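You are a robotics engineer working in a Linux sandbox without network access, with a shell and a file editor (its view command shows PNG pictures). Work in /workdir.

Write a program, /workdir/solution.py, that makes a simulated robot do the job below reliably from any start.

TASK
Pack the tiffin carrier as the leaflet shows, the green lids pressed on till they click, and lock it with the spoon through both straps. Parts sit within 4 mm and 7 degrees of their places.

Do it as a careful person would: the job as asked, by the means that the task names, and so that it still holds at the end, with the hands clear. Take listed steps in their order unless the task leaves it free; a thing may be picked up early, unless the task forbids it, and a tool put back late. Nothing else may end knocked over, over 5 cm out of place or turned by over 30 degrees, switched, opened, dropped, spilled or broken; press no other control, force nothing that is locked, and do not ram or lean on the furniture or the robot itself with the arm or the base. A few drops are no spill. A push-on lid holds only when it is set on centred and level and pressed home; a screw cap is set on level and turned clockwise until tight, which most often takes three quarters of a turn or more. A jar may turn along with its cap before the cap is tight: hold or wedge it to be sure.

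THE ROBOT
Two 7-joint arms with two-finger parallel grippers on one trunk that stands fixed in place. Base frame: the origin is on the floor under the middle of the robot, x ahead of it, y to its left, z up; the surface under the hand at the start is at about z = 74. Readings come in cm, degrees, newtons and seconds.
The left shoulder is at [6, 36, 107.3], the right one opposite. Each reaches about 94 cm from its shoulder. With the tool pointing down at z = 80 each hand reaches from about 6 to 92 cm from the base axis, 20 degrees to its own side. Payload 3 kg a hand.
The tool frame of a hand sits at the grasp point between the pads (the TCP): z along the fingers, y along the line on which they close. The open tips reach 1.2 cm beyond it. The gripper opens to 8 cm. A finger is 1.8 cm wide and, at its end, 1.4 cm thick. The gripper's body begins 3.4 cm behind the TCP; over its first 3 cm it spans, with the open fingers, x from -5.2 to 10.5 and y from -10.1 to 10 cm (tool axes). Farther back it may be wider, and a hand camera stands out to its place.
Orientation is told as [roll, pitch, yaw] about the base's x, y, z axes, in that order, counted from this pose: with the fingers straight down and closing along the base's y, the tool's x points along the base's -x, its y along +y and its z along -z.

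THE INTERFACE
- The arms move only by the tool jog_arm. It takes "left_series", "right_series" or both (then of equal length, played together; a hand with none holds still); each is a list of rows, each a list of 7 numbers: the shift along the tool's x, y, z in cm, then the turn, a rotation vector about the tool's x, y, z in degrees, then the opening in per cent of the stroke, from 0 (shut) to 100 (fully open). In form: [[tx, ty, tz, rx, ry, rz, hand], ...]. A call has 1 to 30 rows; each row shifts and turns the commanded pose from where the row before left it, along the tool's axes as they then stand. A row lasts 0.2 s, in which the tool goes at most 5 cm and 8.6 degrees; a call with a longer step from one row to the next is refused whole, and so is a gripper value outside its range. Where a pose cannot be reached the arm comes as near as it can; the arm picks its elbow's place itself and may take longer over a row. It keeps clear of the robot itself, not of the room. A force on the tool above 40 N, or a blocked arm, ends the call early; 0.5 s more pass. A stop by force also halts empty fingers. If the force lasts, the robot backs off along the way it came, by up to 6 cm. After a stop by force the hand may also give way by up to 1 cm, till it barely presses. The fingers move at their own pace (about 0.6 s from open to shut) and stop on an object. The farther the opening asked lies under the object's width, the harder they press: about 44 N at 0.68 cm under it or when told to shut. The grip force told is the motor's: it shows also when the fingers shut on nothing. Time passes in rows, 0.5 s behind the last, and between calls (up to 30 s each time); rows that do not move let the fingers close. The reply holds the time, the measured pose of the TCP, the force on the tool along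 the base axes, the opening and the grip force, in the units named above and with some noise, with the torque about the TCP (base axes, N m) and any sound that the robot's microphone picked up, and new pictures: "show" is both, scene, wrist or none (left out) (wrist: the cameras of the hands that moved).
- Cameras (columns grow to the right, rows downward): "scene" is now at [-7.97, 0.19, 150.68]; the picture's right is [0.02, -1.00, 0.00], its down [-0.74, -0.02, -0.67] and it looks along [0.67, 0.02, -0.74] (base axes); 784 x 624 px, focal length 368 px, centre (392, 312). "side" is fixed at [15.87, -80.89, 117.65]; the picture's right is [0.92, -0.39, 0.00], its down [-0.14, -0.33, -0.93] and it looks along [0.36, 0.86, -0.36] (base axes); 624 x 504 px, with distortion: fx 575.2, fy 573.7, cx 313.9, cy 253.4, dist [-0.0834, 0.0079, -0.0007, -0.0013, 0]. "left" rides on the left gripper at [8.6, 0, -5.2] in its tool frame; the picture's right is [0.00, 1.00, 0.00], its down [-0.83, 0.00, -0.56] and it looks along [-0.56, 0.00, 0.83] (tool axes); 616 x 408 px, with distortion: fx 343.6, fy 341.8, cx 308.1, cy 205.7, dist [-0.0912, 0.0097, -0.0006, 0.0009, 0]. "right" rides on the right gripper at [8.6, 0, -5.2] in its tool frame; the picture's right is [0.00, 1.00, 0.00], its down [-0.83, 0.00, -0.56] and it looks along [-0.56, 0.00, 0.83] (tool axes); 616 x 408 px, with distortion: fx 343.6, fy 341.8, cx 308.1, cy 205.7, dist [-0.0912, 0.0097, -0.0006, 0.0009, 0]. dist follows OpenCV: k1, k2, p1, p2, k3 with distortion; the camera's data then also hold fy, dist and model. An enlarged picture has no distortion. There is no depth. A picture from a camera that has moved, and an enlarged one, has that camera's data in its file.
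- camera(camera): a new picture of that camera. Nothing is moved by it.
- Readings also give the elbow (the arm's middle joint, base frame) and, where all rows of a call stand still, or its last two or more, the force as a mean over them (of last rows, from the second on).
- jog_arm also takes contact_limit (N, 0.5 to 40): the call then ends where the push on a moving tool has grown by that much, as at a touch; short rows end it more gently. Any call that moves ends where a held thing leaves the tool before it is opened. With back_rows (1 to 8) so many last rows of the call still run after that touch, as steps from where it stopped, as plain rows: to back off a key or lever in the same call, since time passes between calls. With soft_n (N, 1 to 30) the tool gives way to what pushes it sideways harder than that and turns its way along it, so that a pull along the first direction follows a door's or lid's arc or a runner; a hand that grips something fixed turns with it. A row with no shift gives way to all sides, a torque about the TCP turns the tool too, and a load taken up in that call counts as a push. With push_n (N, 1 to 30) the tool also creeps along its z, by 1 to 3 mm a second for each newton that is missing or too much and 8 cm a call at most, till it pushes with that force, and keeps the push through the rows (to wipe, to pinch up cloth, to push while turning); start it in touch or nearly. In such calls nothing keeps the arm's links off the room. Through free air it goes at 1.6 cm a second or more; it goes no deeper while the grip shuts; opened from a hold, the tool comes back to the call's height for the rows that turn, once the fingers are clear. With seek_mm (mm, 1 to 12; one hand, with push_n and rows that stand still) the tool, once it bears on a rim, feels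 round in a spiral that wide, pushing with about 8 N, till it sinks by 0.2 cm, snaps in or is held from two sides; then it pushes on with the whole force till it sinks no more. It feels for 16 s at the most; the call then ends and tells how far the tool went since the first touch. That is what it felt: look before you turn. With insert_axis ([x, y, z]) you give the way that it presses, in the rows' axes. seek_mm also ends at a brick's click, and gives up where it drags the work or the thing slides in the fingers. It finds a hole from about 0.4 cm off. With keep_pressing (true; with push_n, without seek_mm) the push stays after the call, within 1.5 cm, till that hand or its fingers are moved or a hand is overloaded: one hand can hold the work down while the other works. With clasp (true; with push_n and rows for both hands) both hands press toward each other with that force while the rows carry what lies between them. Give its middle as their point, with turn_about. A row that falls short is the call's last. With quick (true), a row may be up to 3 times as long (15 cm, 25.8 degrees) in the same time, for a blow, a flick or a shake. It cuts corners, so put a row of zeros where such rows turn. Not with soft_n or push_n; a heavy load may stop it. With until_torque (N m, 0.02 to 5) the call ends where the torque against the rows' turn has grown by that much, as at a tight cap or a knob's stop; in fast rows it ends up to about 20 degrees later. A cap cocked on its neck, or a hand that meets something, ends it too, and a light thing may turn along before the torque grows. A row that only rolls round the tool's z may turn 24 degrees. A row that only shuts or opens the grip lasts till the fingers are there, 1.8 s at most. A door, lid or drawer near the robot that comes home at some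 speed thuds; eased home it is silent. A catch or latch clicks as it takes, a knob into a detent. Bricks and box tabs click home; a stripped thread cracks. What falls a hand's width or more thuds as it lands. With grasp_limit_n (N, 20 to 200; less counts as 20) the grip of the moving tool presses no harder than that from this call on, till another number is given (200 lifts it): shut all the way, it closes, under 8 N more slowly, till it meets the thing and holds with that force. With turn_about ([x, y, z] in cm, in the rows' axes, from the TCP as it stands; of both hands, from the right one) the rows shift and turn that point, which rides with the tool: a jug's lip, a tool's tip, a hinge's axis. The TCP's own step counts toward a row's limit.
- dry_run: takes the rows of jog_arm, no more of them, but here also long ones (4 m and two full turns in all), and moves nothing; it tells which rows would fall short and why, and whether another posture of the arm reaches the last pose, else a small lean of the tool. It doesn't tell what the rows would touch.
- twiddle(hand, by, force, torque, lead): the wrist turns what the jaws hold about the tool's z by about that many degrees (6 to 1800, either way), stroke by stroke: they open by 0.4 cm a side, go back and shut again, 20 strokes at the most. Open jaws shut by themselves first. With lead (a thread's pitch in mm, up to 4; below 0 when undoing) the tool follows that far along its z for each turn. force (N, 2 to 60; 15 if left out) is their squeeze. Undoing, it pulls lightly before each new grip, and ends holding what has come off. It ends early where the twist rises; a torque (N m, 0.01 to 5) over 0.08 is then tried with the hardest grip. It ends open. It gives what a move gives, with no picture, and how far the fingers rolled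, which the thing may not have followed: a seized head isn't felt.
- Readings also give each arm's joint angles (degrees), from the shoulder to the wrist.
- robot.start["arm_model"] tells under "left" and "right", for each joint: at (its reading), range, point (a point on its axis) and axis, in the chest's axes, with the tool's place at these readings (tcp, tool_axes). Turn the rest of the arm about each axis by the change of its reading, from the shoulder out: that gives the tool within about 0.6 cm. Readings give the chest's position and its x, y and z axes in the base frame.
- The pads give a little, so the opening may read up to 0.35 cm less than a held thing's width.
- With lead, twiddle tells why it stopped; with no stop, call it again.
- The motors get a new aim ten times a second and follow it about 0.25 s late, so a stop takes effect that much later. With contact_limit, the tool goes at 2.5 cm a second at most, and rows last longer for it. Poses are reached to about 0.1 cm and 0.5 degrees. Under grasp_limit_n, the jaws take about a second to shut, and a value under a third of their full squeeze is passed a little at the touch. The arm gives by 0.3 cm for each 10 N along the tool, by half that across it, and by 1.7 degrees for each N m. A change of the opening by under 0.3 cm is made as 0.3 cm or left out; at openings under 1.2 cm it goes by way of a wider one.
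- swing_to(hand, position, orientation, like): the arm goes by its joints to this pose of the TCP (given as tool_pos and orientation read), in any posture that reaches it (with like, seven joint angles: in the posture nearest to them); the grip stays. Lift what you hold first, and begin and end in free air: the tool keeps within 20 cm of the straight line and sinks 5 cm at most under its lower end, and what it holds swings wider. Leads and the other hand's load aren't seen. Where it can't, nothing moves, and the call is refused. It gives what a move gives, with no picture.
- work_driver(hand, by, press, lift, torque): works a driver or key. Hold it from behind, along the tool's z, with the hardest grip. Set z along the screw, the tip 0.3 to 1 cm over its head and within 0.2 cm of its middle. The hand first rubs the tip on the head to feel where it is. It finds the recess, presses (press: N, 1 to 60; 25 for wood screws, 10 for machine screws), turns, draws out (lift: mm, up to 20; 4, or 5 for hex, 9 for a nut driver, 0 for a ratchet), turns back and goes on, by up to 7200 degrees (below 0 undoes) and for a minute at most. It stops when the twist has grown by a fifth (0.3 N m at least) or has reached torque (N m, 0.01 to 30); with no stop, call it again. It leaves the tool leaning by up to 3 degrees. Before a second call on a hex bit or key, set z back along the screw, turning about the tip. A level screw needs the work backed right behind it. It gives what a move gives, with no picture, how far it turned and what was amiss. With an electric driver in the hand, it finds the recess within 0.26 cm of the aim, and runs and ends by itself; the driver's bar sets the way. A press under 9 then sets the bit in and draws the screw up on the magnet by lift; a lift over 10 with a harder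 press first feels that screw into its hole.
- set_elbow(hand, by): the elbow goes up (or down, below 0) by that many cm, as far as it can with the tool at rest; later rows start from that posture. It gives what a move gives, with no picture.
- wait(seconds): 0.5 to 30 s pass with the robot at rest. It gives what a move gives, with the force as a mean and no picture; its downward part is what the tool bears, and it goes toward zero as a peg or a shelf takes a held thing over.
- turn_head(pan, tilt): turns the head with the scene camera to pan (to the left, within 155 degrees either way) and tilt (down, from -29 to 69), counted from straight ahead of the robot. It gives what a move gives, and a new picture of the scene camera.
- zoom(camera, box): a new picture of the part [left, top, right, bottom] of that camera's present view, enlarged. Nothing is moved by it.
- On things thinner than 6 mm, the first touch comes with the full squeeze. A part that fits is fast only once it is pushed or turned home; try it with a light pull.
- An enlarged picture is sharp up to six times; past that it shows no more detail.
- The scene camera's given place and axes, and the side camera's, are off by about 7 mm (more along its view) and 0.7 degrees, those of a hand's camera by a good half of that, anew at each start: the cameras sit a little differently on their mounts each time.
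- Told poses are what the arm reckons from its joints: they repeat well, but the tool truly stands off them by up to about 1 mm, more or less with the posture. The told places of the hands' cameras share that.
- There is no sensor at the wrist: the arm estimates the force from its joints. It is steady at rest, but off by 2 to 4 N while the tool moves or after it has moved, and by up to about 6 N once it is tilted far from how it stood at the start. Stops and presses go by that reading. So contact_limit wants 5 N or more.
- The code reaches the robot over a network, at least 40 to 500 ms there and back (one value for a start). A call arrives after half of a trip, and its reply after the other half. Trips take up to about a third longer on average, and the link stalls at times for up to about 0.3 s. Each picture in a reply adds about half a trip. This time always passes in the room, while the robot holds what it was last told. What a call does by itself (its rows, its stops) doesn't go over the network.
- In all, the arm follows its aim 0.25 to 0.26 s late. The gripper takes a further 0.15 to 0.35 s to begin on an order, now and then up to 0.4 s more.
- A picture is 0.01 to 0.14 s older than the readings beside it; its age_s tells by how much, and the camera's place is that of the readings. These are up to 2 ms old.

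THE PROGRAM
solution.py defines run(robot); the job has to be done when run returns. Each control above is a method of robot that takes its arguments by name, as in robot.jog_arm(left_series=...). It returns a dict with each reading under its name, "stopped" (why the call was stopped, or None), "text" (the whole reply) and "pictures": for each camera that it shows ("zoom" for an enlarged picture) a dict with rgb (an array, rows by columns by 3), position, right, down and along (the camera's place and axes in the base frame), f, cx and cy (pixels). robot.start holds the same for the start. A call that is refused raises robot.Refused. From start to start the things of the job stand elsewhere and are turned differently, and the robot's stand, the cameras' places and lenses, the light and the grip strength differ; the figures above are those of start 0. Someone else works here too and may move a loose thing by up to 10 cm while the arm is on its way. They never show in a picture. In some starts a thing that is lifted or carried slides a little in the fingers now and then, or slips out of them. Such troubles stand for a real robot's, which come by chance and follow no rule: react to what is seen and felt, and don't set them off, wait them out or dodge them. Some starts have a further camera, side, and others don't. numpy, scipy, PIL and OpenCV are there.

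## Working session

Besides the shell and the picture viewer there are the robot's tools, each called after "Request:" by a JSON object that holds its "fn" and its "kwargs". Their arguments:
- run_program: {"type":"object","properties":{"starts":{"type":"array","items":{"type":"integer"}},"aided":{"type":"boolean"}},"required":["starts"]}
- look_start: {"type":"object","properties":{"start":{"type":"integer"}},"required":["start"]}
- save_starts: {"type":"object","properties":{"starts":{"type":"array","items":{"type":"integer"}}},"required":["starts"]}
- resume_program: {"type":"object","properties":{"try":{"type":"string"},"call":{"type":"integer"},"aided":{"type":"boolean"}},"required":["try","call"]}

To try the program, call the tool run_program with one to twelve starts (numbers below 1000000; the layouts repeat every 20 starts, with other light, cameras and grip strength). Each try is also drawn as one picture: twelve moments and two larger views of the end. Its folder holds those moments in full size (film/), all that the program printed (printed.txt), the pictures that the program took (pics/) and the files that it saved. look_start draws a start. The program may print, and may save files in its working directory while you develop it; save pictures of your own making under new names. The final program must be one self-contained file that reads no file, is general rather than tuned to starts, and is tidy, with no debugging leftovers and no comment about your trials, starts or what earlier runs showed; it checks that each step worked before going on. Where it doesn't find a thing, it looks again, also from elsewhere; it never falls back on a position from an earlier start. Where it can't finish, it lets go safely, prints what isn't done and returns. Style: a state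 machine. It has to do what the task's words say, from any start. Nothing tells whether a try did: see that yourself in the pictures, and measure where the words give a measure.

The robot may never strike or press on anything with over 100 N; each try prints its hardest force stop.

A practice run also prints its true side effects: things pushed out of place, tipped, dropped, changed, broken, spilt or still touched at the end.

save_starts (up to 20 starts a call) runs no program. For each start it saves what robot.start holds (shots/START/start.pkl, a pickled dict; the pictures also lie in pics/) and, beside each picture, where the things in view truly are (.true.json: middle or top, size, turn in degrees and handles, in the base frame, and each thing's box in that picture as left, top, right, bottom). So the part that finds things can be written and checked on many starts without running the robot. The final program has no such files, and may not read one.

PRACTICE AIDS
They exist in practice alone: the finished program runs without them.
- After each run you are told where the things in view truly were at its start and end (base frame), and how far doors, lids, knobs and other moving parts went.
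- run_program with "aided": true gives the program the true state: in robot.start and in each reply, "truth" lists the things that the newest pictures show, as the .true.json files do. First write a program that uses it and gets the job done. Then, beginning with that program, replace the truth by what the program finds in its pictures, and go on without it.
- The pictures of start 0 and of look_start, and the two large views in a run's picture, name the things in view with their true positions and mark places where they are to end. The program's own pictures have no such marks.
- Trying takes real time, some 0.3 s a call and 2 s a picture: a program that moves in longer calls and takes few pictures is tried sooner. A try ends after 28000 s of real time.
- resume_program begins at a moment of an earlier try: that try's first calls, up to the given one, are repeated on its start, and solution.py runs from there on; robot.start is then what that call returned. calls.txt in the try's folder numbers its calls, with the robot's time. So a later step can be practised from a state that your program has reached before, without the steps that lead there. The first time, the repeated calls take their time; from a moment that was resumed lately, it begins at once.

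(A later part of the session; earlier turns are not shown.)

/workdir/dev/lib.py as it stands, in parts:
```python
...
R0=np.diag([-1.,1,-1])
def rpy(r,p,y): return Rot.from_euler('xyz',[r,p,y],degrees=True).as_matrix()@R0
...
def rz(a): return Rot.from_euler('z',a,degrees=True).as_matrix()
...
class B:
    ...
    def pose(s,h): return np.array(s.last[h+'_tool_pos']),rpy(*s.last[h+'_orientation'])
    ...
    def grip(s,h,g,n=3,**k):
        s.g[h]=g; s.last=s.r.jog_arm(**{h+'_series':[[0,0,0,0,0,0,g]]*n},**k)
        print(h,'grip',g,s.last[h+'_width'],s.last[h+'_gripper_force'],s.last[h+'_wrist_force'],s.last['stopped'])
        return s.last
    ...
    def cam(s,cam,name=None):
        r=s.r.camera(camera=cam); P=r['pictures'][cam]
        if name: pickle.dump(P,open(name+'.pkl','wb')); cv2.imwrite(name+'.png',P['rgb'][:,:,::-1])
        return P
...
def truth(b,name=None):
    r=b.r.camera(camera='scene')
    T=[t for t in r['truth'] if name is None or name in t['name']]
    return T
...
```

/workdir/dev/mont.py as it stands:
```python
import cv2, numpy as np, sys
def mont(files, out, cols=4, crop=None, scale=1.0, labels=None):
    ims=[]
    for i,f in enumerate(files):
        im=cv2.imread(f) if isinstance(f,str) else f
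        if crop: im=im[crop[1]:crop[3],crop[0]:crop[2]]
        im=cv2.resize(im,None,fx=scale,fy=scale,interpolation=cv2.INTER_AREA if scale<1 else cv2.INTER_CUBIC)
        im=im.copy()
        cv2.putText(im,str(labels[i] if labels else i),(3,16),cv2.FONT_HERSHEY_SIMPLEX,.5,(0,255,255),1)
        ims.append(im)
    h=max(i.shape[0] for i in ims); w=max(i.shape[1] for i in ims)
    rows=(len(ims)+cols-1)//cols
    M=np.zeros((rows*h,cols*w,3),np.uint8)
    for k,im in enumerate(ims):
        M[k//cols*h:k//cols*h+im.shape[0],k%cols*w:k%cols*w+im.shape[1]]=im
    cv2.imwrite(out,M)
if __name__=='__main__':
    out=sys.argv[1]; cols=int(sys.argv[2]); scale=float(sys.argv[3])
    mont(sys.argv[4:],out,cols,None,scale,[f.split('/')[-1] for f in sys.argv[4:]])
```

Request:
{"fn": "run_program", "kwargs": {"starts": [0], "aided": true}}

```text
start 0: the program ran to its end; ended at 160 s after 87 calls; force stops 0; side effects: none; picture: runs/006_start0/film.png
truly, at the start (base frame, cm): tiffin carrier frame middle [61.7, 0.0, 83.3], turned 105.0 degrees; rice tin middle [46.0, 21.1, 77.0], turned -93.0 degrees; small inner plate middle [64.0, -34.5, 75.2], turned -90.0 degrees; empty tiffin tin middle [46.8, 37.5, 77.0], turned -93.0 degrees; empty tiffin tin middle [63.9, 20.8, 77.0], turned -77.0 degrees; tiffin lid middle [62.9, 39.1, 75.6], turned -175.0 degrees; tiffin handle middle [65.8, -18.9, 77.3], turned -90.0 degrees; long locking spoon middle [43.3, -25.8, 75.7], turned -90.0 degrees; chutney pot middle [50.3, -14.7, 75.7], turned -90.0 degrees; small white idli middle [51.8, -29.7, 75.5], turned -90.0 degrees; chutney pot middle [50.3, -22.2, 75.7], turned -90.0 degrees; small white idli middle [51.8, -37.2, 75.5], turned -90.0 degrees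; green pot lid middle [58.1, -14.7, 74.9], turned -90.0 degrees; green pot lid middle [73.5, -23.9, 74.5], turned -95.0 degrees; lunch tray middle [54.8, -25.7, 74.9], turned -90.0 degrees; tin tray middle [54.2, 28.9, 74.7], turned -93.0 degrees
truly, at the end (base frame, cm): tiffin carrier frame middle [61.4, -0.1, 83.3], turned 104.0 degrees; rice tin middle [61.4, 0.0, 77.0], turned -76.0 degrees; small inner plate middle [64.0, -34.5, 75.2], turned -90.0 degrees; empty tiffin tin middle [61.4, 0.0, 81.6], turned -76.0 degrees; empty tiffin tin middle [61.4, 0.0, 86.2], turned -76.0 degrees; tiffin lid middle [62.9, 39.1, 75.6], turned -175.0 degrees; tiffin handle middle [65.8, -18.9, 77.3], turned -90.0 degrees; long locking spoon middle [43.3, -25.8, 75.7], turned -90.0 degrees; chutney pot middle [50.3, -14.7, 75.7], turned -90.0 degrees; small white idli middle [51.8, -29.7, 75.5], turned -90.0 degrees; chutney pot middle [50.3, -22.2, 75.7], turned -90.0 degrees; small white idli middle [51.8, -37.2, 75.5], turned -90.0 degrees; green pot lid middle [58.1, -14.7, 74.9], turned -90.0 degrees; green pot lid middle [73.5, -23.9, 74.5], turned -95.0 degrees; lunch tray middle [54.8, -25.7, 74.9], turned -90.0 degrees; tin tray middle [54.2, 28.9, 74.7], turned -93.0 degrees

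   T tiffin carrier frame [61.4, 0.0, 83.3] yaw 104.0 tilt 0 [74.0, 92.7] [12.0, 11.1, 18.7]
   T rice tin [61.4, 0.0, 77.0] yaw -75.0 tilt 0 [74.4, 79.6] [13.4, 11.0, 5.2]
left grip 0 0.34 43.9 [0.8, 0.2, -0.1] None
   T empty tiffin tin [46.6, 37.5, 99.0] yaw -93.0 tilt 0 [96.4, 101.6] [13.4, 11.0, 5.2]
   T empty tiffin tin [59.9, 20.6, 77.0] yaw -79.0 tilt 0 [74.4, 79.6] [13.4, 11.0, 5.2]
in hand [0.00984403 5.34681242 2.23      ] 0.0
left go [56.21 -1.3  83.4 ] [  0.   0. -76.] -> [0.01 0.   0.44] 0.17 F [0.0, 0.3, 1.9] w 0.34 j [7.4, 36.6, 30.7, 109.3, -27.5, 41.4, -22.0] stopped in row 2 (left hand): the force on the tool changed by as much as was asked; the commanded pose now lies on the row's line, as far along as the tool got
   T tiffin carrier frame [61.4, -0.1, 83.3] yaw 104.0 tilt 0 [74.0, 92.7] [12.0, 11.1, 18.7]
   T empty tiffin tin [61.4, 0.0, 81.6] yaw -76.0 tilt 0 [79.0, 84.2] [13.4, 11.0, 5.2]
   T empty tiffin tin [59.9, 20.6, 77.0] yaw -79.0 tilt 0 [74.4, 79.6] [13.4, 11.0, 5.2]
left grip 20 1.63 0.1 [0.5, 0.2, 1.5] None
   T tiffin carrier frame [61.4, -0.1, 83.3] yaw 104.0 tilt 0 [74.0, 92.7] [12.0, 11.1, 18.7]
   T empty tiffin tin [61.4, 0.0, 81.6] yaw -76.0 tilt 0 [79.0, 84.2] [13.4, 11.0, 5.2]
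   T empty tiffin tin [59.9, 20.6, 77.0] yaw -79.0 tilt 0 [74.4, 79.6] [13.4, 11.0, 5.2]
left grip 0 0.34 44.2 [-0.1, -0.2, 1.5] None
   T empty tiffin tin [61.4, 0.0, 81.6] yaw -76.0 tilt 0 [79.0, 84.2] [13.4, 11.0, 5.2]
   T empty tiffin tin [59.8, 20.5, 99.0] yaw -79.0 tilt 0 [96.4, 101.6] [13.4, 11.0, 5.2]
in hand [-0.0732934   5.30345435  2.3       ] 0.0
left go [56.24 -1.31 88.1 ] [  0.   0. -76.] -> [-0.02 -0.03  0.39] 0.17 F [0.0, -0.4, -0.5] w 0.34 j [5.5, 31.7, 33.5, 109.5, -24.1, 45.9, -23.8] stopped in row 22 (left hand): the force on the tool changed by as much as was asked; the commanded pose now lies on the row's line, as far along as the tool got
   T tiffin carrier frame [61.4, -0.1, 83.3] yaw 104.0 tilt 0 [74.0, 92.7] [12.0, 11.1, 18.7]
   T empty tiffin tin [61.4, 0.0, 81.6] yaw -76.0 tilt 0 [79.0, 84.2] [13.4, 11.0, 5.2]
   T empty tiffin tin [61.4, 0.0, 86.2] yaw -76.0 tilt 0 [83.6, 88.8] [13.4, 11.0, 5.2]
left grip 20 1.63 0.0 [-0.2, -0.2, -0.5] None
   T tiffin carrier frame [61.4, -0.1, 83.3] yaw 104.0 tilt 0 [74.0, 92.7] [12.0, 11.1, 18.7]
   T empty tiffin tin [61.4, 0.0, 81.6] yaw -76.0 tilt 0 [79.0, 84.2] [13.4, 11.0, 5.2]
   T empty tiffin tin [61.4, 0.0, 86.2] yaw -76.0 tilt 0 [83.6, 88.8] [13.4, 11.0, 5.2]
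```

```bash
cd /workdir/runs/006_start0; cut -c1-190 printed.txt; python3 ../../dev/mont.py ../../view/a.png 3 1 t1_held.png t1_over.png t3_over.png t1_side.png t2_side.png stack.png
```

```text
depth 1.0 reach 1.38 [63.4 20.7 77. ] 0
depth 1.8 reach 1.39 [62.9 20.7 77. ] 0
depth 2.2 reach 1.67 [62.4 20.6 77. ] 0
left go [62.4 20.6 78.6] [  0.   0. -90.] -> [-0.2   0.02  0.01] 0.3 F [0.6, 0.0, -0.4] w 0.0 j [2.0, 33.8, 12.4, 118.6, -13.8, 29.0, -65.2] 
left go [62.4 20.6 78.2] [  0.   0. -90.] -> [-0.22  0.03 -0.02] 0.3 F [0.3, -0.3, 1.2] w 0.0 j [2.2, 34.4, 12.3, 118.5, -14.0, 28.5, -65.0] 
left go [58.68 20.6  78.2 ] [  0.   0. -90.] -> [-0.23  0.05 -0.04] 0.3 F [0.7, -0.8, -0.8] w 0.0 j [2.4, 30.5, 12.4, 126.2, -14.5, 24.7, -63.4] 
depth 2.6 reach 1.95 [61.8 20.6 77. ] 0
left go [61.8 20.6 78.2] [  0.   0. -90.] -> [-0.25  0.01  0.  ] 0.41 F [0.3, 0.5, -1.2] w 0.0 j [2.1, 33.7, 12.4, 119.8, -14.2, 27.9, -64.6] 
left go [61.8 20.6 77.8] [  0.   0. -90.] -> [-0.26  0.   -0.02] 0.3 F [-0.2, 0.5, -0.5] w 0.0 j [2.2, 34.2, 12.2, 119.7, -14.4, 27.5, -64.5] 
left go [58.36 20.6  77.8 ] [  0.   0. -90.] -> [-0.25 -0.04  0.01] 0.3 F [0.1, -0.2, 0.4] w 0.0 j [2.5, 30.7, 12.3, 126.6, -14.9, 24.1, -62.9] 
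depth 3.0 reach 2.21 [61.2 20.7 77. ] 0
left go [61.2 20.7 77.8] [  0.   0. -90.] -> [-0.31  0.04 -0.01] 0.37 F [-1.5, -0.6, 0.7] w 0.0 j [2.0, 33.5, 12.4, 121.1, -14.6, 26.8, -64.2] 
left go [61.2 20.7 77.4] [  0.   0. -90.] -> [-0.3   0.   -0.04] 0.3 F [-0.5, -1.2, 1.1] w 0.0 j [2.2, 34.1, 12.2, 120.9, -14.8, 26.4, -64.1] 
left go [58.05 20.7  77.4 ] [  0.   0. -90.] -> [-0.3   0.01  0.  ] 0.3 F [1.6, 0.5, -0.6] w 0.0 j [2.5, 30.9, 12.2, 127.3, -15.3, 23.2, -62.6] 
depth 3.4 reach 2.45 [60.6 20.6 77. ] 0
left go [60.6 20.6 77.4] [  0.   0. -90.] -> [-0.35  0.02  0.06] 0.35 F [0.9, 0.4, 0.0] w 0.0 j [2.2, 33.4, 12.3, 122.1, -15.0, 25.9, -63.6] 
left go [60.6 20.6 76.8] [  0.   0. -90.] -> [-0.34  0.    0.  ] 0.3 F [-0.3, 0.5, 1.0] w 0.0 j [2.5, 34.3, 12.0, 121.9, -15.4, 25.2, -63.4] 
left go [57.45 20.6  76.8 ] [  0.   0. -90.] -> [-0.3   0.01 -0.01] 0.3 F [0.2, 0.7, -0.1] w 0.0 j [2.9, 31.3, 11.9, 128.1, -15.9, 22.0, -61.8] 
depth 4.0 reach 2.55 [59.9 20.6 77. ] 0
left go [59.9 20.6 76.8] [  0.   0. -90.] -> [-0.37  0.02  0.  ] 0.37 F [-0.7, 0.9, -0.7] w 0.0 j [2.4, 33.6, 12.1, 123.3, -15.6, 24.5, -63.0] 
left go [59.9 20.6 90. ] [  0.   0. -90.] -> [-0.39  0.    0.02] 0.37 F [0.6, -0.5, -0.1] w 0.0 j [-2.5, 16.4, 18.5, 125.6, -7.8, 39.0, -68.4] 
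left go [40.61 21.38 89.3 ] [  0.   0. -93.] -> [-0.32  0.03  0.01] 0.24 F [0.6, -0.2, 1.0] w 2.79 j [1.6, -10.2, 23.1, 160.8, 8.6, 29.1, -76.0] 
left go [40.61 21.38 79.3 ] [  0.   0. -93.] -> [-0.37  0.01  0.  ] 0.22 F [-0.5, -1.0, 0.6] w 2.79 j [2.8, 12.1, 15.5, 159.1, -19.8, 9.7, -55.4] 
left grip 0 0.34 43.4 [0.0, -0.8, 1.2] None
left go [ 40.61  21.38 101.3 ] [  0.   0. -93.] -> [-0.33  0.03  0.03] 0.25 F [-0.5, 0.2, -3.6] w 0.34 j [1.2, -28.5, 22.0, 154.4, 12.9, 53.3, -79.9] 
   T rice tin [45.6, 21.1, 99.0] yaw -93.0 tilt 0 [96.4, 101.6] [13.4, 11.0, 5.2]
in hand [-0.03114787  5.32893327  2.33      ] 0.0
left go [56.54 -1.35 98.63] [  0.   0. -75.] -> [-0.35  0.02  0.03] 0.22 F [0.5, -0.6, -2.9] w 0.37 j [6.8, 21.1, 32.7, 107.0, -13.5, 55.7, -29.8] 
left go [56.54 -1.35 78.7 ] [  0.   0. -75.] -> [-0.32 -0.03  0.61] 0.3 F [0.9, -0.1, -1.8] w 0.34 j [13.9, 40.4, 23.3, 108.2, -25.5, 36.4, -22.3] stopped in row 11 (left hand): the force on
   T tiffin carrier frame [61.4, 0.0, 83.3] yaw 104.0 tilt 0 [74.0, 92.7] [12.0, 11.1, 18.7]
   T rice tin [61.4, 0.0, 77.0] yaw -76.0 tilt 0 [74.4, 79.6] [13.4, 11.0, 5.2]
left grip 20 1.56 0.1 [0.1, -0.6, 0.9] None
   T tiffin carrier frame [61.4, 0.0, 83.3] yaw 104.0 tilt 0 [74.0, 92.7] [12.0, 11.1, 18.7]
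   T rice tin [61.4, 0.0, 77.0] yaw -75.0 tilt 0 [74.4, 79.6] [13.4, 11.0, 5.2]
left grip 0 0.34 43.9 [0.8, 0.2, -0.1] None
   T empty tiffin tin [46.6, 37.5, 99.0] yaw -93.0 tilt 0 [96.4, 101.6] [13.4, 11.0, 5.2]
   T empty tiffin tin [59.9, 20.6, 77.0] yaw -79.0 tilt 0 [74.4, 79.6] [13.4, 11.0, 5.2]
in hand [0.00984403 5.34681242 2.23      ] 0.0
left go [56.21 -1.3  83.4 ] [  0.   0. -76.] -> [0.01 0.   0.44] 0.17 F [0.0, 0.3, 1.9] w 0.34 j [7.4, 36.6, 30.7, 109.3, -27.5, 41.4, -22.0] stopped in row 2 (left hand): the force on the t
   T tiffin carrier frame [61.4, -0.1, 83.3] yaw 104.0 tilt 0 [74.0, 92.7] [12.0, 11.1, 18.7]
   T empty tiffin tin [61.4, 0.0, 81.6] yaw -76.0 tilt 0 [79.0, 84.2] [13.4, 11.0, 5.2]
   T empty tiffin tin [59.9, 20.6, 77.0] yaw -79.0 tilt 0 [74.4, 79.6] [13.4, 11.0, 5.2]
left grip 20 1.63 0.1 [0.5, 0.2, 1.5] None
   T tiffin carrier frame [61.4, -0.1, 83.3] yaw 104.0 tilt 0 [74.0, 92.7] [12.0, 11.1, 18.7]
   T empty tiffin tin [61.4, 0.0, 81.6] yaw -76.0 tilt 0 [79.0, 84.2] [13.4, 11.0, 5.2]
   T empty tiffin tin [59.9, 20.6, 77.0] yaw -79.0 tilt 0 [74.4, 79.6] [13.4, 11.0, 5.2]
left grip 0 0.34 44.2 [-0.1, -0.2, 1.5] None
   T empty tiffin tin [61.4, 0.0, 81.6] yaw -76.0 tilt 0 [79.0, 84.2] [13.4, 11.0, 5.2]
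   T empty tiffin tin [59.8, 20.5, 99.0] yaw -79.0 tilt 0 [96.4, 101.6] [13.4, 11.0, 5.2]
in hand [-0.0732934   5.30345435  2.3       ] 0.0
left go [56.24 -1.31 88.1 ] [  0.   0. -76.] -> [-0.02 -0.03  0.39] 0.17 F [0.0, -0.4, -0.5] w 0.34 j [5.5, 31.7, 33.5, 109.5, -24.1, 45.9, -23.8] stopped in row 22 (left hand): the force on
   T tiffin carrier frame [61.4, -0.1, 83.3] yaw 104.0 tilt 0 [74.0, 92.7] [12.0, 11.1, 18.7]
   T empty tiffin tin [61.4, 0.0, 81.6] yaw -76.0 tilt 0 [79.0, 84.2] [13.4, 11.0, 5.2]
   T empty tiffin tin [61.4, 0.0, 86.2] yaw -76.0 tilt 0 [83.6, 88.8] [13.4, 11.0, 5.2]
left grip 20 1.63 0.0 [-0.2, -0.2, -0.5] None
   T tiffin carrier frame [61.4, -0.1, 83.3] yaw 104.0 tilt 0 [74.0, 92.7] [12.0, 11.1, 18.7]
   T empty tiffin tin [61.4, 0.0, 81.6] yaw -76.0 tilt 0 [79.0, 84.2] [13.4, 11.0, 5.2]
   T empty tiffin tin [61.4, 0.0, 86.2] yaw -76.0 tilt 0 [83.6, 88.8] [13.4, 11.0, 5.2]
```

```bash
cd /workdir; cat > dev/geo.py <<'E'
import numpy as np
from scipy.spatial import ConvexHull
from lib import *
def hull(pts):
    e=ConvexHull(np.array(pts,float)).equations
    return np.unique(np.round(e,6),axis=0)
def prism(levels):
    return hull([(x,y,-h) for h,x0,x1,y0,y1 in levels for x in (x0,x1) for y in (y0,y1)])
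def slab(poly,half):
    return hull([(x,y,-h) for x,h in poly for y in (-half,half)])
a=np.linspace(0,2*np.pi,25)[:-1]
BODY={'body':prism([(3.4,-2.0,2.0,-10.3,10.1),(8.5,-3.16,3.16,-10.4,10.1),(12.6,-3.16,3.16,-10.4,10.1)]),
 'rear':prism([(4.4,-5.25,-2.8,-1.75,1.75),(8.2,-5.25,-2.8,-1.75,1.75)]),
 'stalk':slab([(8.0,6.83),(8.4,7.77),(3.2,9.77),(2.8,8.83)],.5),
 'cam':slab([(11.1,6.8),(9.3,8.15),(7.55,6.2),(9.4,4.8)],1.35),
 'l7':hull([(4.45*np.cos(t),4.45*np.sin(t),-h) for t in a for h in (10.9,26)]),
 'bulge':prism([(10.9,-4.3,4.3,-10,0),(15.5,-4.3,4.3,-10,0)])}
TIP=prism([(-1.2,-.9,.9,0,1.4),(.6,-.9,.9,0,1.4)])
UP=prism([(.6,-.9,.9,.8,1.4),(2.3,-1.05,1.05,1.2,2.56),(3.4,-1.05,1.05,1.2,2.58)])
def sd(E,q): return (q@E[:,:3].T+E[:,3]).max(1)
def clear(p,R,w,pts):
    q=(pts-p)@R
    d={k:sd(E,q).min() for k,E in BODY.items()}
    f=q.copy(); f[:,1]=abs(f[:,1])-w/2
    d['tip']=sd(TIP,f).min(); d['up']=sd(UP,f).min()
    return d
def straps():
    P=[]
    for z in list(np.arange(4,16.9,.2))+[16.85]+list(np.arange(17,18.71,.1)):
        hw=1.17 if z<=16.86 else .88 if z<=18.1 else .88-(z-18.1)*.63
        for v in np.linspace(-hw,hw,9):
            for u in (5.7,6.0,-5.7,-6.0): P.append((u,v,z))
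    return np.array(P)
def tinpts(top,r=5.25):
    t=np.linspace(0,2*np.pi,160,endpoint=False)
    return np.array([(rr*np.cos(a),rr*np.sin(a),z) for a in t for rr,z in [(5.5,top)]+[(r,top-d) for d in np.arange(0,4.3,.4)]])
def tool(yaw,lean): return rz(yaw)@Rot.from_euler('y',lean,degrees=True).as_matrix()@R0
def contact(R,top,height):
    """length of the vertical contact line (from top down by height; top in tool frame) within the pad less a border"""
    s=np.linspace(0,height,60); q=top+s[:,None]*(R.T@[0,0,-1.])
    ok=(abs(q[:,0])<.75)&(q[:,2]<1.15)&(q[:,2]>-.55)
    return ok.mean()*height
E
cat > dev/search1.py <<'E'
import sys; sys.path.insert(0,'dev')
from geo import *
from scipy.optimize import differential_evolution as de
S=straps()
def run(name,rim,topz,w,height,need,u,yaws,start=0):
    T=tinpts(rim); T=T[T[:,0]>-1]; pts=np.vstack([S[S[:,2]>rim+3],T])
    def ev(x):
        yaw,lean,cx,cz=x; R=tool(yaw,lean); top=np.array([cx,0,cz])
        p=np.array([u,0,topz])-R@top
        return clear(p,R,w,pts),contact(R,top+start*(R.T@[0,0,-1.]),height)
    def f(x):
        d,c=ev(x); return -min(d.values())+3*max(0,need-c)
    r=de(f,[yaws,(-35,35),(-1,1),(-1.5,1.1)],seed=1,maxiter=30,popsize=12,polish=False,tol=0)
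    d,c=ev(r.x); print(name,'top',round(topz,2),np.round(r.x,2),'clear',round(-r.fun,2),'contact',round(c,2),{k:round(float(v),2) for k,v in d.items() if v<1},flush=True)
for dz in (0,.5,1.0,1.5):
    run('pot camnear',10.2,7.85+dz,4.3,2.6,.5,2.5,(180,220))
    run('pot camfar ',10.2,7.85+dz,4.3,2.6,.5,2.5,(-40,40))
for dz in (0.4,.9,1.3):
    run('lid camnear',10.2,8.0+dz,4.9,1.1,.4,2.5,(180,220))
    run('lid camfar ',10.2,8.0+dz,4.9,1.1,.4,2.5,(-40,40))
E
timeout 560 python3 dev/search1.py
```

```text
pot camnear top 7.85 [200.25  10.85   0.72   0.67] clear -0.22 contact 0.52 {'rear': 0.42, 'stalk': -0.22, 'bulge': 0.3, 'tip': 0.13, 'up': -0.22}
pot camfar  top 7.85 [ 11.33 -15.1   -0.75   0.57] clear -0.04 contact 0.56 {'body': 0.67, 'rear': -0.03, 'stalk': -0.04, 'l7': -0.02, 'bulge': 0.62, 'tip': 0.33, 'up': -0.02}
pot camnear top 8.35 [203.06  12.     0.68   0.68] clear -0.06 contact 0.52 {'rear': 0.39, 'stalk': -0.06, 'bulge': 0.05, 'tip': 0.08, 'up': -0.06}
pot camfar  top 8.35 [ 16.88 -16.37  -0.73   0.61] clear 0.02 contact 0.56 {'body': 0.58, 'rear': 0.02, 'stalk': 0.76, 'l7': 0.03, 'tip': 0.15, 'up': 0.08}
pot camnear top 8.85 [205.36   6.91   0.75   0.66] clear 0.07 contact 0.52 {'rear': 0.89, 'stalk': 0.08, 'bulge': 0.91, 'tip': 0.07, 'up': 0.08}
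pot camfar  top 8.85 [ 20.95 -17.58  -0.74   0.68] clear 0.06 contact 0.52 {'body': 0.25, 'rear': 0.06, 'l7': 0.06, 'tip': 0.1, 'up': 0.24}
pot camnear top 9.35 [1.8008e+02 1.7840e+01 1.6000e-01 6.8000e-01] clear 0.3 contact 0.52 {'rear': 0.3, 'stalk': 0.3, 'l7': 0.33, 'bulge': 0.48, 'tip': 0.3, 'up': 0.79}
pot camfar  top 9.35 [ 14.69 -17.84  -0.75   0.64] clear 0.15 contact 0.52 {'body': 0.65, 'rear': 0.15, 'stalk': 0.45, 'l7': 0.17, 'tip': 0.24, 'up': 0.56}
lid camnear top 8.4 [201.3   10.86   0.66   0.76] clear -0.17 contact 0.4 {'rear': 0.41, 'stalk': -0.16, 'bulge': 0.42, 'tip': -0.13, 'up': -0.17}
lid camfar  top 8.4 [ 13.51 -15.88  -0.75   0.77] clear -0.0 contact 0.4 {'body': 0.83, 'rear': -0.0, 'stalk': 0.28, 'l7': 0.03, 'tip': 0.09, 'up': 0.07}
lid camnear top 8.9 [200.63  14.87   0.76   0.74] clear -0.04 contact 0.4 {'body': 0.81, 'rear': 0.04, 'stalk': -0.04, 'cam': 0.87, 'l7': 0.5, 'bulge': 0.12, 'tip': -0.04, 'up': 0.06}
lid camfar  top 8.9 [ 12.61 -16.19  -0.75   0.72] clear 0.06 contact 0.44 {'body': 0.94, 'rear': 0.07, 'stalk': 0.15, 'cam': 0.98, 'l7': 0.06, 'bulge': 0.93, 'tip': 0.13, 'up': 0.24}
lid camnear top 9.3 [180.15  16.94   0.34   0.77] clear 0.21 contact 0.4 {'rear': 0.21, 'stalk': 0.21, 'l7': 0.31, 'bulge': 0.46, 'tip': 0.21, 'up': 0.71}
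lid camfar  top 9.3 [ 12.5  -17.51  -0.76   0.72] clear 0.13 contact 0.42 {'body': 0.78, 'rear': 0.14, 'stalk': 0.13, 'l7': 0.2, 'bulge': 0.92, 'tip': 0.13, 'up': 0.47}
```

```bash
cd /workdir; cat > dev/search2.py <<'E'
import sys; sys.path.insert(0,'dev')
from geo import *
from scipy.optimize import differential_evolution as de
S=straps()
def run(name,rim,botz,w,height,need,u,yaws,roll,pad=.65):
    T=tinpts(rim); T=T[T[:,0]>-1]; pts=np.vstack([S[S[:,2]>rim+3],T])
    def ev(x):
        yaw,lean,cx,cz,b=x; R=tool(yaw,lean); top=np.array([cx,0,cz])
        Q=Rot.from_rotvec(rz(yaw)[:,0]*b,degrees=True).as_matrix()
        c=contact(R,top,height)
        R=Q@R
        bot=np.array([u,0,botz+w/2*abs(np.sin(np.radians(b)))])
        p=bot+Q@[0,0,height]-R@top
        return clear(p,R,w+.35,pts),c
    def f(x):
        d,c=ev(x); return -min(d.values())+3*max(0,need-c)
    r=de(f,[yaws,(-35,35),(-pad,pad),(-1.5,1.1),(-roll-.01,roll+.01)],seed=1,maxiter=35,popsize=10,polish=False,tol=0)
    d,c=ev(r.x); print(name,'bot',round(botz,2),np.round(r.x,2).tolist(),'clear',round(-r.fun,2),'contact',round(c,2),{k:round(float(v),2) for k,v in d.items() if v<.8},flush=True)
if sys.argv[1]=='pot':
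  for dz,roll in ((0,8),(0,12),(0,16),(.4,8),(.4,12),(.8,6),(.8,10)):
    run('pot camnear',10.2,5.25+dz,4.0,2.6,.6,2.5,(150,210),roll)
    run('pot camfar ',10.2,5.25+dz,4.0,2.6,.6,2.5,(-30,30),roll)
else:
  for dz,roll in ((-.2,5),(-.2,8),(-.2,12),(0.1,5),(.1,8),(.35,0),(.6,0)):
    run('lid camnear',10.2,7.85+dz,4.6,1.1,.5,2.55,(150,210),roll)
    run('lid camfar ',10.2,7.85+dz,4.6,1.1,.5,2.55,(-30,30),roll)
E
export OMP_NUM_THREADS=1 OPENBLAS_NUM_THREADS=1; timeout 560 python3 dev/search2.py pot > /tmp/p.txt & timeout 560 python3 dev/search2.py lid > /tmp/l.txt; wait; cat /tmp/p.txt /tmp/l.txt
```

```text
pot camnear bot 5.25 [163.66, 10.11, 0.64, 0.56, -5.16] clear 0.28 contact 0.61 {'rear': 0.32, 'stalk': 0.31, 'tip': 0.28, 'up': 0.28}
pot camfar  bot 5.25 [29.94, -13.03, -0.29, 0.43, -7.81] clear -0.02 contact 0.74 {'body': 0.67, 'rear': 0.01, 'l7': 0.27, 'tip': -0.02, 'up': 0.08}
pot camnear bot 5.25 [195.46, 10.48, 0.62, 0.58, 4.9] clear 0.26 contact 0.61 {'rear': 0.34, 'stalk': 0.28, 'bulge': 0.75, 'tip': 0.3, 'up': 0.26}
pot camfar  bot 5.25 [-9.12, -15.52, -0.61, 0.58, -1.96] clear -0.13 contact 0.61 {'body': 0.62, 'rear': -0.13, 'stalk': -0.04, 'l7': 0.13, 'bulge': -0.05, 'tip': 0.21, 'up': -0.13}
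pot camnear bot 5.25 [196.09, 10.23, 0.64, 0.53, 5.22] clear 0.27 contact 0.65 {'rear': 0.32, 'stalk': 0.3, 'bulge': 0.74, 'tip': 0.29, 'up': 0.27}
pot camfar  bot 5.25 [28.59, -9.28, -0.64, 0.57, -11.63] clear 0.21 contact 0.61 {'rear': 0.39, 'stalk': 0.21, 'l7': 0.32, 'bulge': 0.74, 'tip': 0.21, 'up': 0.21}
pot camnear bot 5.65 [195.63, 8.16, 0.65, 0.58, 6.06] clear 0.34 contact 0.61 {'rear': 0.46, 'stalk': 0.6, 'tip': 0.34, 'up': 0.34}
pot camfar  bot 5.65 [28.61, -13.55, -0.65, 0.49, -7.05] clear 0.06 contact 0.69 {'body': 0.41, 'rear': 0.06, 'l7': 0.07, 'tip': 0.09, 'up': 0.28}
pot camnear bot 5.65 [163.91, 4.22, 0.64, 0.56, -5.77] clear 0.33 contact 0.61 {'stalk': 0.47, 'tip': 0.33, 'up': 0.33}
pot camfar  bot 5.65 [27.36, -15.81, -0.61, 0.48, -3.89] clear 0.02 contact 0.69 {'body': 0.13, 'rear': 0.02, 'l7': 0.05, 'tip': 0.03, 'up': 0.04}
pot camnear bot 6.05 [191.8, 6.94, 0.64, 0.58, 6.0] clear 0.41 contact 0.61 {'stalk': 0.47, 'tip': 0.41, 'up': 0.42}
pot camfar  bot 6.05 [28.6, -14.83, -0.65, 0.59, -5.61] clear 0.07 contact 0.61 {'body': 0.27, 'rear': 0.07, 'l7': 0.1, 'tip': 0.07, 'up': 0.37}
pot camnear bot 6.05 [191.26, 9.64, 0.65, 0.57, 6.35] clear 0.42 contact 0.61 {'rear': 0.47, 'stalk': 0.51, 'tip': 0.42, 'up': 0.42}
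pot camfar  bot 6.05 [-28.83, -8.08, -0.62, 0.5, 10.01] clear 0.18 contact 0.65 {'rear': 0.19, 'stalk': 0.57, 'cam': 0.76, 'bulge': 0.47, 'tip': 0.18, 'up': 0.61}
lid camnear bot 7.65 [191.49, 1.42, 0.65, 0.49, 5.0] clear 0.13 contact 0.66 {'body': 0.63, 'stalk': 0.13, 'tip': 0.13, 'up': 0.27}
lid camfar  bot 7.65 [16.82, -16.07, -0.65, 0.65, -4.83] clear -0.0 contact 0.51 {'rear': -0.0, 'stalk': 0.03, 'l7': 0.0, 'bulge': 0.68, 'tip': -0.0, 'up': 0.38}
lid camnear bot 7.65 [175.22, 12.58, 0.58, 0.66, -7.47] clear 0.22 contact 0.51 {'rear': 0.45, 'stalk': 0.23, 'tip': 0.23, 'up': 0.22}
lid camfar  bot 7.65 [9.13, -17.68, -0.64, 0.65, 3.71] clear 0.06 contact 0.51 {'rear': 0.06, 'stalk': 0.13, 'l7': 0.08, 'tip': 0.06, 'up': 0.06}
lid camnear bot 7.65 [188.14, 12.96, 0.64, 0.64, 9.11] clear 0.25 contact 0.51 {'rear': 0.25, 'stalk': 0.63, 'l7': 0.62, 'bulge': 0.77, 'tip': 0.25, 'up': 0.26}
lid camfar  bot 7.65 [-6.78, -17.05, -0.65, 0.66, -5.75] clear 0.04 contact 0.51 {'rear': 0.07, 'stalk': 0.06, 'l7': 0.27, 'bulge': 0.06, 'tip': 0.12, 'up': 0.04}
lid camnear bot 7.95 [187.05, 14.99, 0.45, 0.68, 4.86] clear 0.15 contact 0.5 {'rear': 0.23, 'stalk': 0.18, 'l7': 0.56, 'bulge': 0.63, 'tip': 0.17, 'up': 0.47}
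lid camfar  bot 7.95 [7.98, -17.55, -0.64, 0.57, 4.68] clear 0.08 contact 0.61 {'rear': 0.08, 'stalk': 0.08, 'l7': 0.22, 'tip': 0.09, 'up': 0.13}
lid camnear bot 7.95 [185.82, 5.88, 0.64, 0.64, 7.88] clear 0.3 contact 0.51 {'stalk': 0.33, 'tip': 0.3, 'up': 0.3}
lid camfar  bot 7.95 [17.37, -16.76, -0.64, 0.6, -5.36] clear 0.01 contact 0.57 {'rear': 0.06, 'stalk': 0.03, 'l7': 0.02, 'bulge': 0.69, 'tip': 0.01, 'up': 0.62}
lid camnear bot 8.2 [179.96, 17.83, 0.34, 0.67, 0.0] clear 0.17 contact 0.51 {'rear': 0.21, 'stalk': 0.17, 'l7': 0.18, 'bulge': 0.33, 'tip': 0.17, 'up': 0.62}
lid camfar  bot 8.2 [11.72, -17.37, -0.65, 0.64, -0.0] clear 0.03 contact 0.53 {'rear': 0.04, 'stalk': 0.03, 'l7': 0.13, 'tip': 0.03, 'up': 0.39}
lid camnear bot 8.45 [180.01, 15.63, 0.48, 0.66, -0.01] clear 0.25 contact 0.51 {'rear': 0.32, 'stalk': 0.26, 'l7': 0.55, 'bulge': 0.7, 'tip': 0.25, 'up': 0.78}
lid camfar  bot 8.45 [11.91, -18.31, -0.65, 0.63, 0.0] clear 0.06 contact 0.55 {'rear': 0.06, 'stalk': 0.06, 'l7': 0.25, 'tip': 0.06, 'up': 0.56}
```

```bash
cd /workdir; cat > dev/search3.py <<'E'
import sys; sys.path.insert(0,'dev')
from geo import *
from scipy.optimize import differential_evolution as de
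S=straps()
def opt(name,ev,b):
    def f(x):
        d,pen=ev(x); return -min(d.values())+pen
    r=de(f,b,seed=1,maxiter=30,popsize=10,polish=False,tol=0)
    d,c=ev(r.x); print(name,np.round(r.x,2).tolist(),'clear',round(min(d.values()),2),{k:round(float(v),2) for k,v in d.items() if v<1.2},flush=True)
if sys.argv[1]=='a':
  pts=np.vstack([S[S[:,2]>8],tinpts(5.6)[::3]])
  for yb in ((0,90),(-90,0)):
    def ev(x):
        R=tool(x[0],x[1]); p=np.array([0,0,3.25+.9])-R@[x[2],0,.7]
        return clear(p,R,2.4,pts),0
    opt('plate',ev,[yb,(-15,15),(-.3,.3)])
  T=tinpts(10.2); pts=np.vstack([S[S[:,2]>12],T[T[:,0]>-1]])
  for yb in ((180,250),(110,180),(0,70),(-70,0)):
   for lim in (6,12):
    def ev(x):
        R=tool(x[0],x[1]); 
        p=np.array([2.55,0,7.9])-R@[-np.sign(x[1])*.8*(abs(x[1])>1),0,1.2]
        return clear(p,R,0,pts),0
    opt('press',ev,[yb,(-lim,lim)])
else:
  T=tinpts(14.8); pts=np.vstack([S[S[:,2]>14],T[T[:,0]>-3]])
  for dz in (0,.3,.6,.9,1.2):
    def ev(x):
        R=tool(x[0],x[1]); p=np.array([2.55,0,9.9+1.1+dz])-R@[x[2],0,x[3]]
        return clear(p,R,4.5+.4,pts),0
    opt(f'idli {dz}',ev,[(175,185),(-5,30),(-.4,.4),(.7,.8)])
E
export OMP_NUM_THREADS=1 OPENBLAS_NUM_THREADS=1; timeout 560 python3 dev/search3.py a > /tmp/p.txt & timeout 560 python3 dev/search3.py b > /tmp/l.txt; wait; cat /tmp/p.txt /tmp/l.txt
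```

```text
plate [29.7, -1.57, -0.3] clear 0.56 {'body': 0.56, 'rear': 0.56, 'l7': 0.64, 'bulge': 0.67}
plate [-33.14, 1.28, 0.3] clear 0.39 {'body': 0.39, 'rear': 0.39, 'cam': 1.01, 'l7': 0.73, 'bulge': 0.39}
press [204.04, -1.0] clear -0.02 {'body': -0.02, 'stalk': -0.02, 'up': 0.96}
press [209.93, 12.0] clear 0.31 {'body': 0.31, 'stalk': 0.31, 'bulge': 0.94, 'tip': 0.44, 'up': 0.6}
press [155.96, -1.0] clear -0.02 {'body': -0.02, 'stalk': -0.02, 'up': 0.96}
press [150.08, 12.0] clear 0.31 {'body': 0.31, 'stalk': 0.31, 'tip': 0.44, 'up': 0.6}
press [13.67, -3.29] clear -0.54 {'body': -0.54, 'rear': -0.54, 'stalk': 0.31, 'cam': -0.54, 'tip': 0.48, 'up': 0.41}
press [44.18, -12.0] clear -0.39 {'body': -0.39, 'rear': -0.39, 'tip': 0.39, 'up': 0.47}
press [-13.67, -3.29] clear -0.54 {'body': -0.54, 'rear': -0.54, 'stalk': 0.31, 'cam': -0.54, 'tip': 0.48, 'up': 0.41}
press [-13.67, -3.29] clear -0.54 {'body': -0.54, 'rear': -0.54, 'stalk': 0.31, 'cam': -0.54, 'tip': 0.48, 'up': 0.41}
idli 0 [179.94, 13.19, 0.4, 0.8] clear -0.22 {'body': -0.22, 'rear': 0.63, 'tip': 0.27, 'up': -0.22}
idli 0.3 [180.01, 17.04, 0.4, 0.8] clear -0.15 {'body': -0.15, 'rear': 0.19, 'tip': 0.27, 'up': -0.14}
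idli 0.6 [180.0, 20.15, 0.37, 0.8] clear -0.09 {'body': -0.05, 'rear': -0.08, 'tip': 0.27, 'up': -0.09}
idli 0.9 [179.99, 19.56, 0.36, 0.8] clear -0.03 {'body': 0.25, 'rear': -0.02, 'tip': 0.17, 'up': -0.03}
idli 1.2 [180.0, 20.5, 0.13, 0.8] clear 0.07 {'body': 0.5, 'rear': 0.07, 'tip': 0.14, 'up': 0.07}
```

```bash
cd /workdir; cat > dev/search4.py <<'E'
import sys; sys.path.insert(0,'dev')
from geo import *
from scipy.optimize import differential_evolution as de
S=straps()
def opt(name,ev,b):
    def f(x):
        d,pen=ev(x); return -min(d.values())+pen
    r=de(f,b,seed=1,maxiter=30,popsize=10,polish=False,tol=0)
    d,c=ev(r.x); print(name,np.round(r.x,2).tolist(),'clear',round(min(d.values()),2),{k:round(float(v),2) for k,v in d.items() if v<1.2},flush=True)
if sys.argv[1]=='a':
  T=tinpts(10.2); pts=np.vstack([S[S[:,2]>12],T[T[:,0]>-1]])
  for yb,sg in (((170,250),1),((110,190),-1)):
   for lim in (6,10,14):
    def ev(x):
        R=Rot.from_rotvec(rz(x[0])[:,0]*x[2]*sg,degrees=True).as_matrix()@tool(x[0],x[1])
        C=np.array([[a,b,1.2] for a in (-.8,.8) for b in (-1.3,1.3)]); c=C[np.argmin((C@R.T)[:,2])]
        p=np.array([2.55,0,7.9])-R@c
        return clear(p,R,0,pts),0
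    opt('press',ev,[yb,(1,lim),(1,lim)])
else:
  T=tinpts(14.8); pts=np.vstack([S[S[:,2]>14],T[T[:,0]>-3]])
  for dz in (.6,1.0,1.3,1.6,2.0):
    def ev(x):
        R=tool(x[0],x[1]); p=np.array([2.5,0,9.9+1.1+dz])-R@[x[2],0,x[3]]
        return clear(p,R,4.4+.3,pts),0
    opt(f'idli {dz}',ev,[(179,181),(-5,30),(-.6,.6),(.8,.9)])
E
export OMP_NUM_THREADS=1 OPENBLAS_NUM_THREADS=1; timeout 560 python3 dev/search4.py a > /tmp/p.txt & timeout 560 python3 dev/search4.py b > /tmp/l.txt; wait; cat /tmp/p.txt /tmp/l.txt
cat > dev/ex.py <<'E'
from lib import *
class X(B):
    def go(s,h,p,R=None,fine=False,**k):
        if R is None: R=s.cmd[h][1]
        for i in range(3 if fine else 1):
            s.cmd[h]=s.pose(h); k.setdefault('rest',3 if fine else 2)
            p=np.array(p,float)
            g=k.pop('g',None)
            if g is not None: s.g[h]=g
            kk={a:k[a] for a in k if a not in('step','turn','rest')}
            rows=s.rows(h,p,R,k.get('step',4.),k.get('turn',8.))+[[0,0,0,0,0,0,float(s.g[h])]]*k['rest']
            for j in range(0,len(rows),30):
                s.last=s.r.jog_arm(**{h+'_series':rows[j:j+30]},**kk)
                if s.last['stopped']: break
            s.cmd[h]=(p,R)
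            e=s.pose(h)[0]-p
            if s.last['stopped'] or np.linalg.norm(e)<.04: break
        extra=[l for l in s.last['text'].split('\n') if not l.startswith(('time','left_','right_','chest','head','left j','right j','stopped'))]
        if s.v or extra or s.last['stopped'] or np.linalg.norm(e)>(.08 if fine else .3): print(' go',np.round(p,2),'err',np.round(e,2),'F',s.last[h+'_wrist_force'],'w',s.last[h+'_width'],(s.last['stopped'] or '')[:70],extra or '')
        return s.last
    def w(s,h,cm,n=4,**k): return s.grip(h,cm/8*100,n,**k)
def tool(yaw,lean=0,roll=0): return Rot.from_rotvec(rz(yaw)[:,0]*roll,degrees=True).as_matrix()@rz(yaw)@Rot.from_euler('y',lean,degrees=True).as_matrix()@R0
def T(b,name,near,TT=None):
    return min([t for t in (TT or truth(b)) if name in t['name']],key=lambda t:np.linalg.norm(np.array(t['centre'][:len(near)])-near))
def rel(b,name,near):
    TT=truth(b); t=T(b,name,np.array(near),TT); f=T(b,'frame',np.array([60,0]),TT)
    d=rz(f['yaw']).T@(np.array(t['centre'])-f['centre'])
    print('  REL',t['name'],np.round(d[:2],2),'z',np.round(np.array(t['foot_top_z'])-74,2),'tilt',t['tilt'],'yaw',t['yaw'],'frame',f['centre'],f['yaw'],f['tilt'])
    return t
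def frame(b):
    f=T(b,'frame',np.array([60,0])); return np.array([*f['centre'][:2],74.]),f['yaw']
def tin(b,name,near,zb):
    t=T(b,name,np.array(near)); c=np.array(t['centre']); yaw=(t['yaw']+180)%180-180
    R=rpy(0,0,yaw); s=-1 if R[0,1]>0 else 1
    p=c+s*5.33*R[:,1]; p[2]=79.6-1.5+1.2
    b.go('left',[p[0],p[1],100],R,g=30)
    b.go('left',p+[0,0,4],R,fine=True)
    b.go('left',p,R,fine=True)
    b.grip('left',0)
    b.go('left',p+[0,0,22],R)
    F,fy=frame(b); R2=rpy(0,0,fy-180)
    q=F+s*5.33*R2[:,1]+[0,0,18.7+5.5]
    b.go('left',q,R2,fine=True)
    q[2]=74+zb+4.9+.6
    b.go('left',q,R2,step=1.)
    q[2]-=.8
    b.go('left',q,R2,step=.2,contact_limit=6)
    b.grip('left',20)
    b.go('left',b.pose('left')[0]+[0,0,20],R2)
    b.go('left',[50,35,105],rpy(0,0,-90))
    rel(b,name,F+[0,0,zb+2.6])
E
cat > solution.py <<'E'
import sys
sys.path.insert(0,'/workdir/dev')
from ex import *
h='right'
def run(robot):
    b=X(robot)
    b.go(h,[50,-40,105],tool(0))
    tin(b,'rice',[46,21],.4)
    t=T(b,'plate',np.array([64,-34])); c=np.array(t['centre']); c[2]=74.4+.9
    R=tool(45,-1.5); g=np.array([-.3,0,.7])
    b.go(h,c-R@g+[0,0,6],R,g=40); b.go(h,c-R@g,R,fine=True); b.grip(h,0)
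    b.go(h,c-R@g+[0,0,22],R); b.cam(h,'plate_held')
    F,fy=frame(b); R=tool(fy+30,-1.5)
    b.go(h,F+[0,0,22]-R@g,R,fine=True); b.cam(h,'plate_over')
    b.go(h,F+[0,0,5.2]-R@g,R,step=1.,contact_limit=8)
    b.go(h,F+[0,0,3.6]-R@g,R,step=.15,contact_limit=6)
    b.w(h,2.4); b.go(h,F+[0,0,24],R); rel(b,'plate',F)
    b.go(h,[50,-30,103],tool(60))
    tin(b,'empty',[46,37],5.0)
    print('CALLMARK')
    for near,side in (([50.3,-14.7],-1),([50.3,-22.2],1)):
        t=T(b,'chutney',np.array(near)); c=np.array(t['centre']); c[2]=77.0
        R=tool(0 if side<0 else 180,9.5); g=np.array([.62,0,.55])
        b.go(h,[c[0],c[1]-8,100],R,g=68)
        b.go(h,c-R@g+[0,0,6],R); b.go(h,c-R@g,R,fine=True); b.w(h,3.6)
        b.go(h,c-R@g+[0,0,22],R); b.cam(h,f'pot_held{side}'); rel(b,'chutney',c+[0,0,21])
        F,fy=frame(b); u=rz(fy)[:,0]*side
        sg=1 if side<0 else -1
        yaw=(fy if side<0 else fy+180)+sg*15.6; roll=sg*5.5
        if yaw>240: yaw-=360; b.go(h,[c[0],c[1],100],tool(90)); b.go(h,[c[0],c[1],100],tool(-30,9.5))
        R=tool(yaw,9.5,roll); up=Rot.from_rotvec(rz(yaw)[:,0]*roll,degrees=True).apply([0,0,1])
        p=F+2.5*u+[0,0,5.3+.2]+2.6*up-R@g
        b.go(h,p+[0,0,15],R,fine=True); b.cam(h,f'pot_over{side}'); print(b.last['right_joint angles'])
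        b.go(h,p+[0,0,3],R,step=1.,contact_limit=8)
        b.go(h,p,R,step=.2,contact_limit=6); rel(b,'chutney',p-[0,0,2]); b.cam(h,f'pot_down{side}')
        b.w(h,4.35); rel(b,'chutney',p-[0,0,2])
        b.go(h,p+[0,0,15],R,step=1.); rel(b,'chutney',p-[0,0,2])
        b.go(h,[52,-22,100],tool(60))
E
```

```text
press [173.41, 5.99, 1.0] clear 0.11 {'body': 0.11, 'stalk': 0.11, 'tip': 0.35, 'up': 0.33}
press [194.44, 10.0, 10.0] clear 0.05 {'body': 0.63, 'stalk': 0.06, 'tip': 0.05, 'up': 0.34}
press [189.46, 13.9, 13.76] clear 0.18 {'body': 0.47, 'rear': 1.14, 'stalk': 0.33, 'tip': 0.18, 'up': 0.64}
press [186.57, 6.0, 1.0] clear 0.11 {'body': 0.11, 'stalk': 0.11, 'tip': 0.35, 'up': 0.33}
press [165.49, 9.99, 10.0] clear 0.05 {'body': 0.63, 'stalk': 0.06, 'tip': 0.05, 'up': 0.34}
press [189.98, 9.36, 1.01] clear 0.3 {'body': 0.62, 'stalk': 0.3, 'tip': 0.41, 'up': 0.53}
idli 0.6 [179.97, 20.28, 0.18, 0.9] clear -0.03 {'body': 0.07, 'rear': -0.03, 'tip': 0.24, 'up': -0.03}
idli 1.0 [179.99, 17.66, 0.4, 0.9] clear 0.13 {'body': 0.48, 'rear': 0.13, 'tip': 0.36, 'up': 0.13}
idli 1.3 [179.99, 17.32, 0.43, 0.9] clear 0.25 {'body': 0.74, 'rear': 0.25, 'tip': 0.3, 'up': 0.25}
idli 1.6 [179.99, 16.92, 0.46, 0.9] clear 0.36 {'body': 1.03, 'rear': 0.36, 'tip': 0.37, 'up': 0.36}
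idli 2.0 [179.0, 10.66, 0.53, 0.9] clear 0.39 {'tip': 0.39, 'up': 0.4}
```

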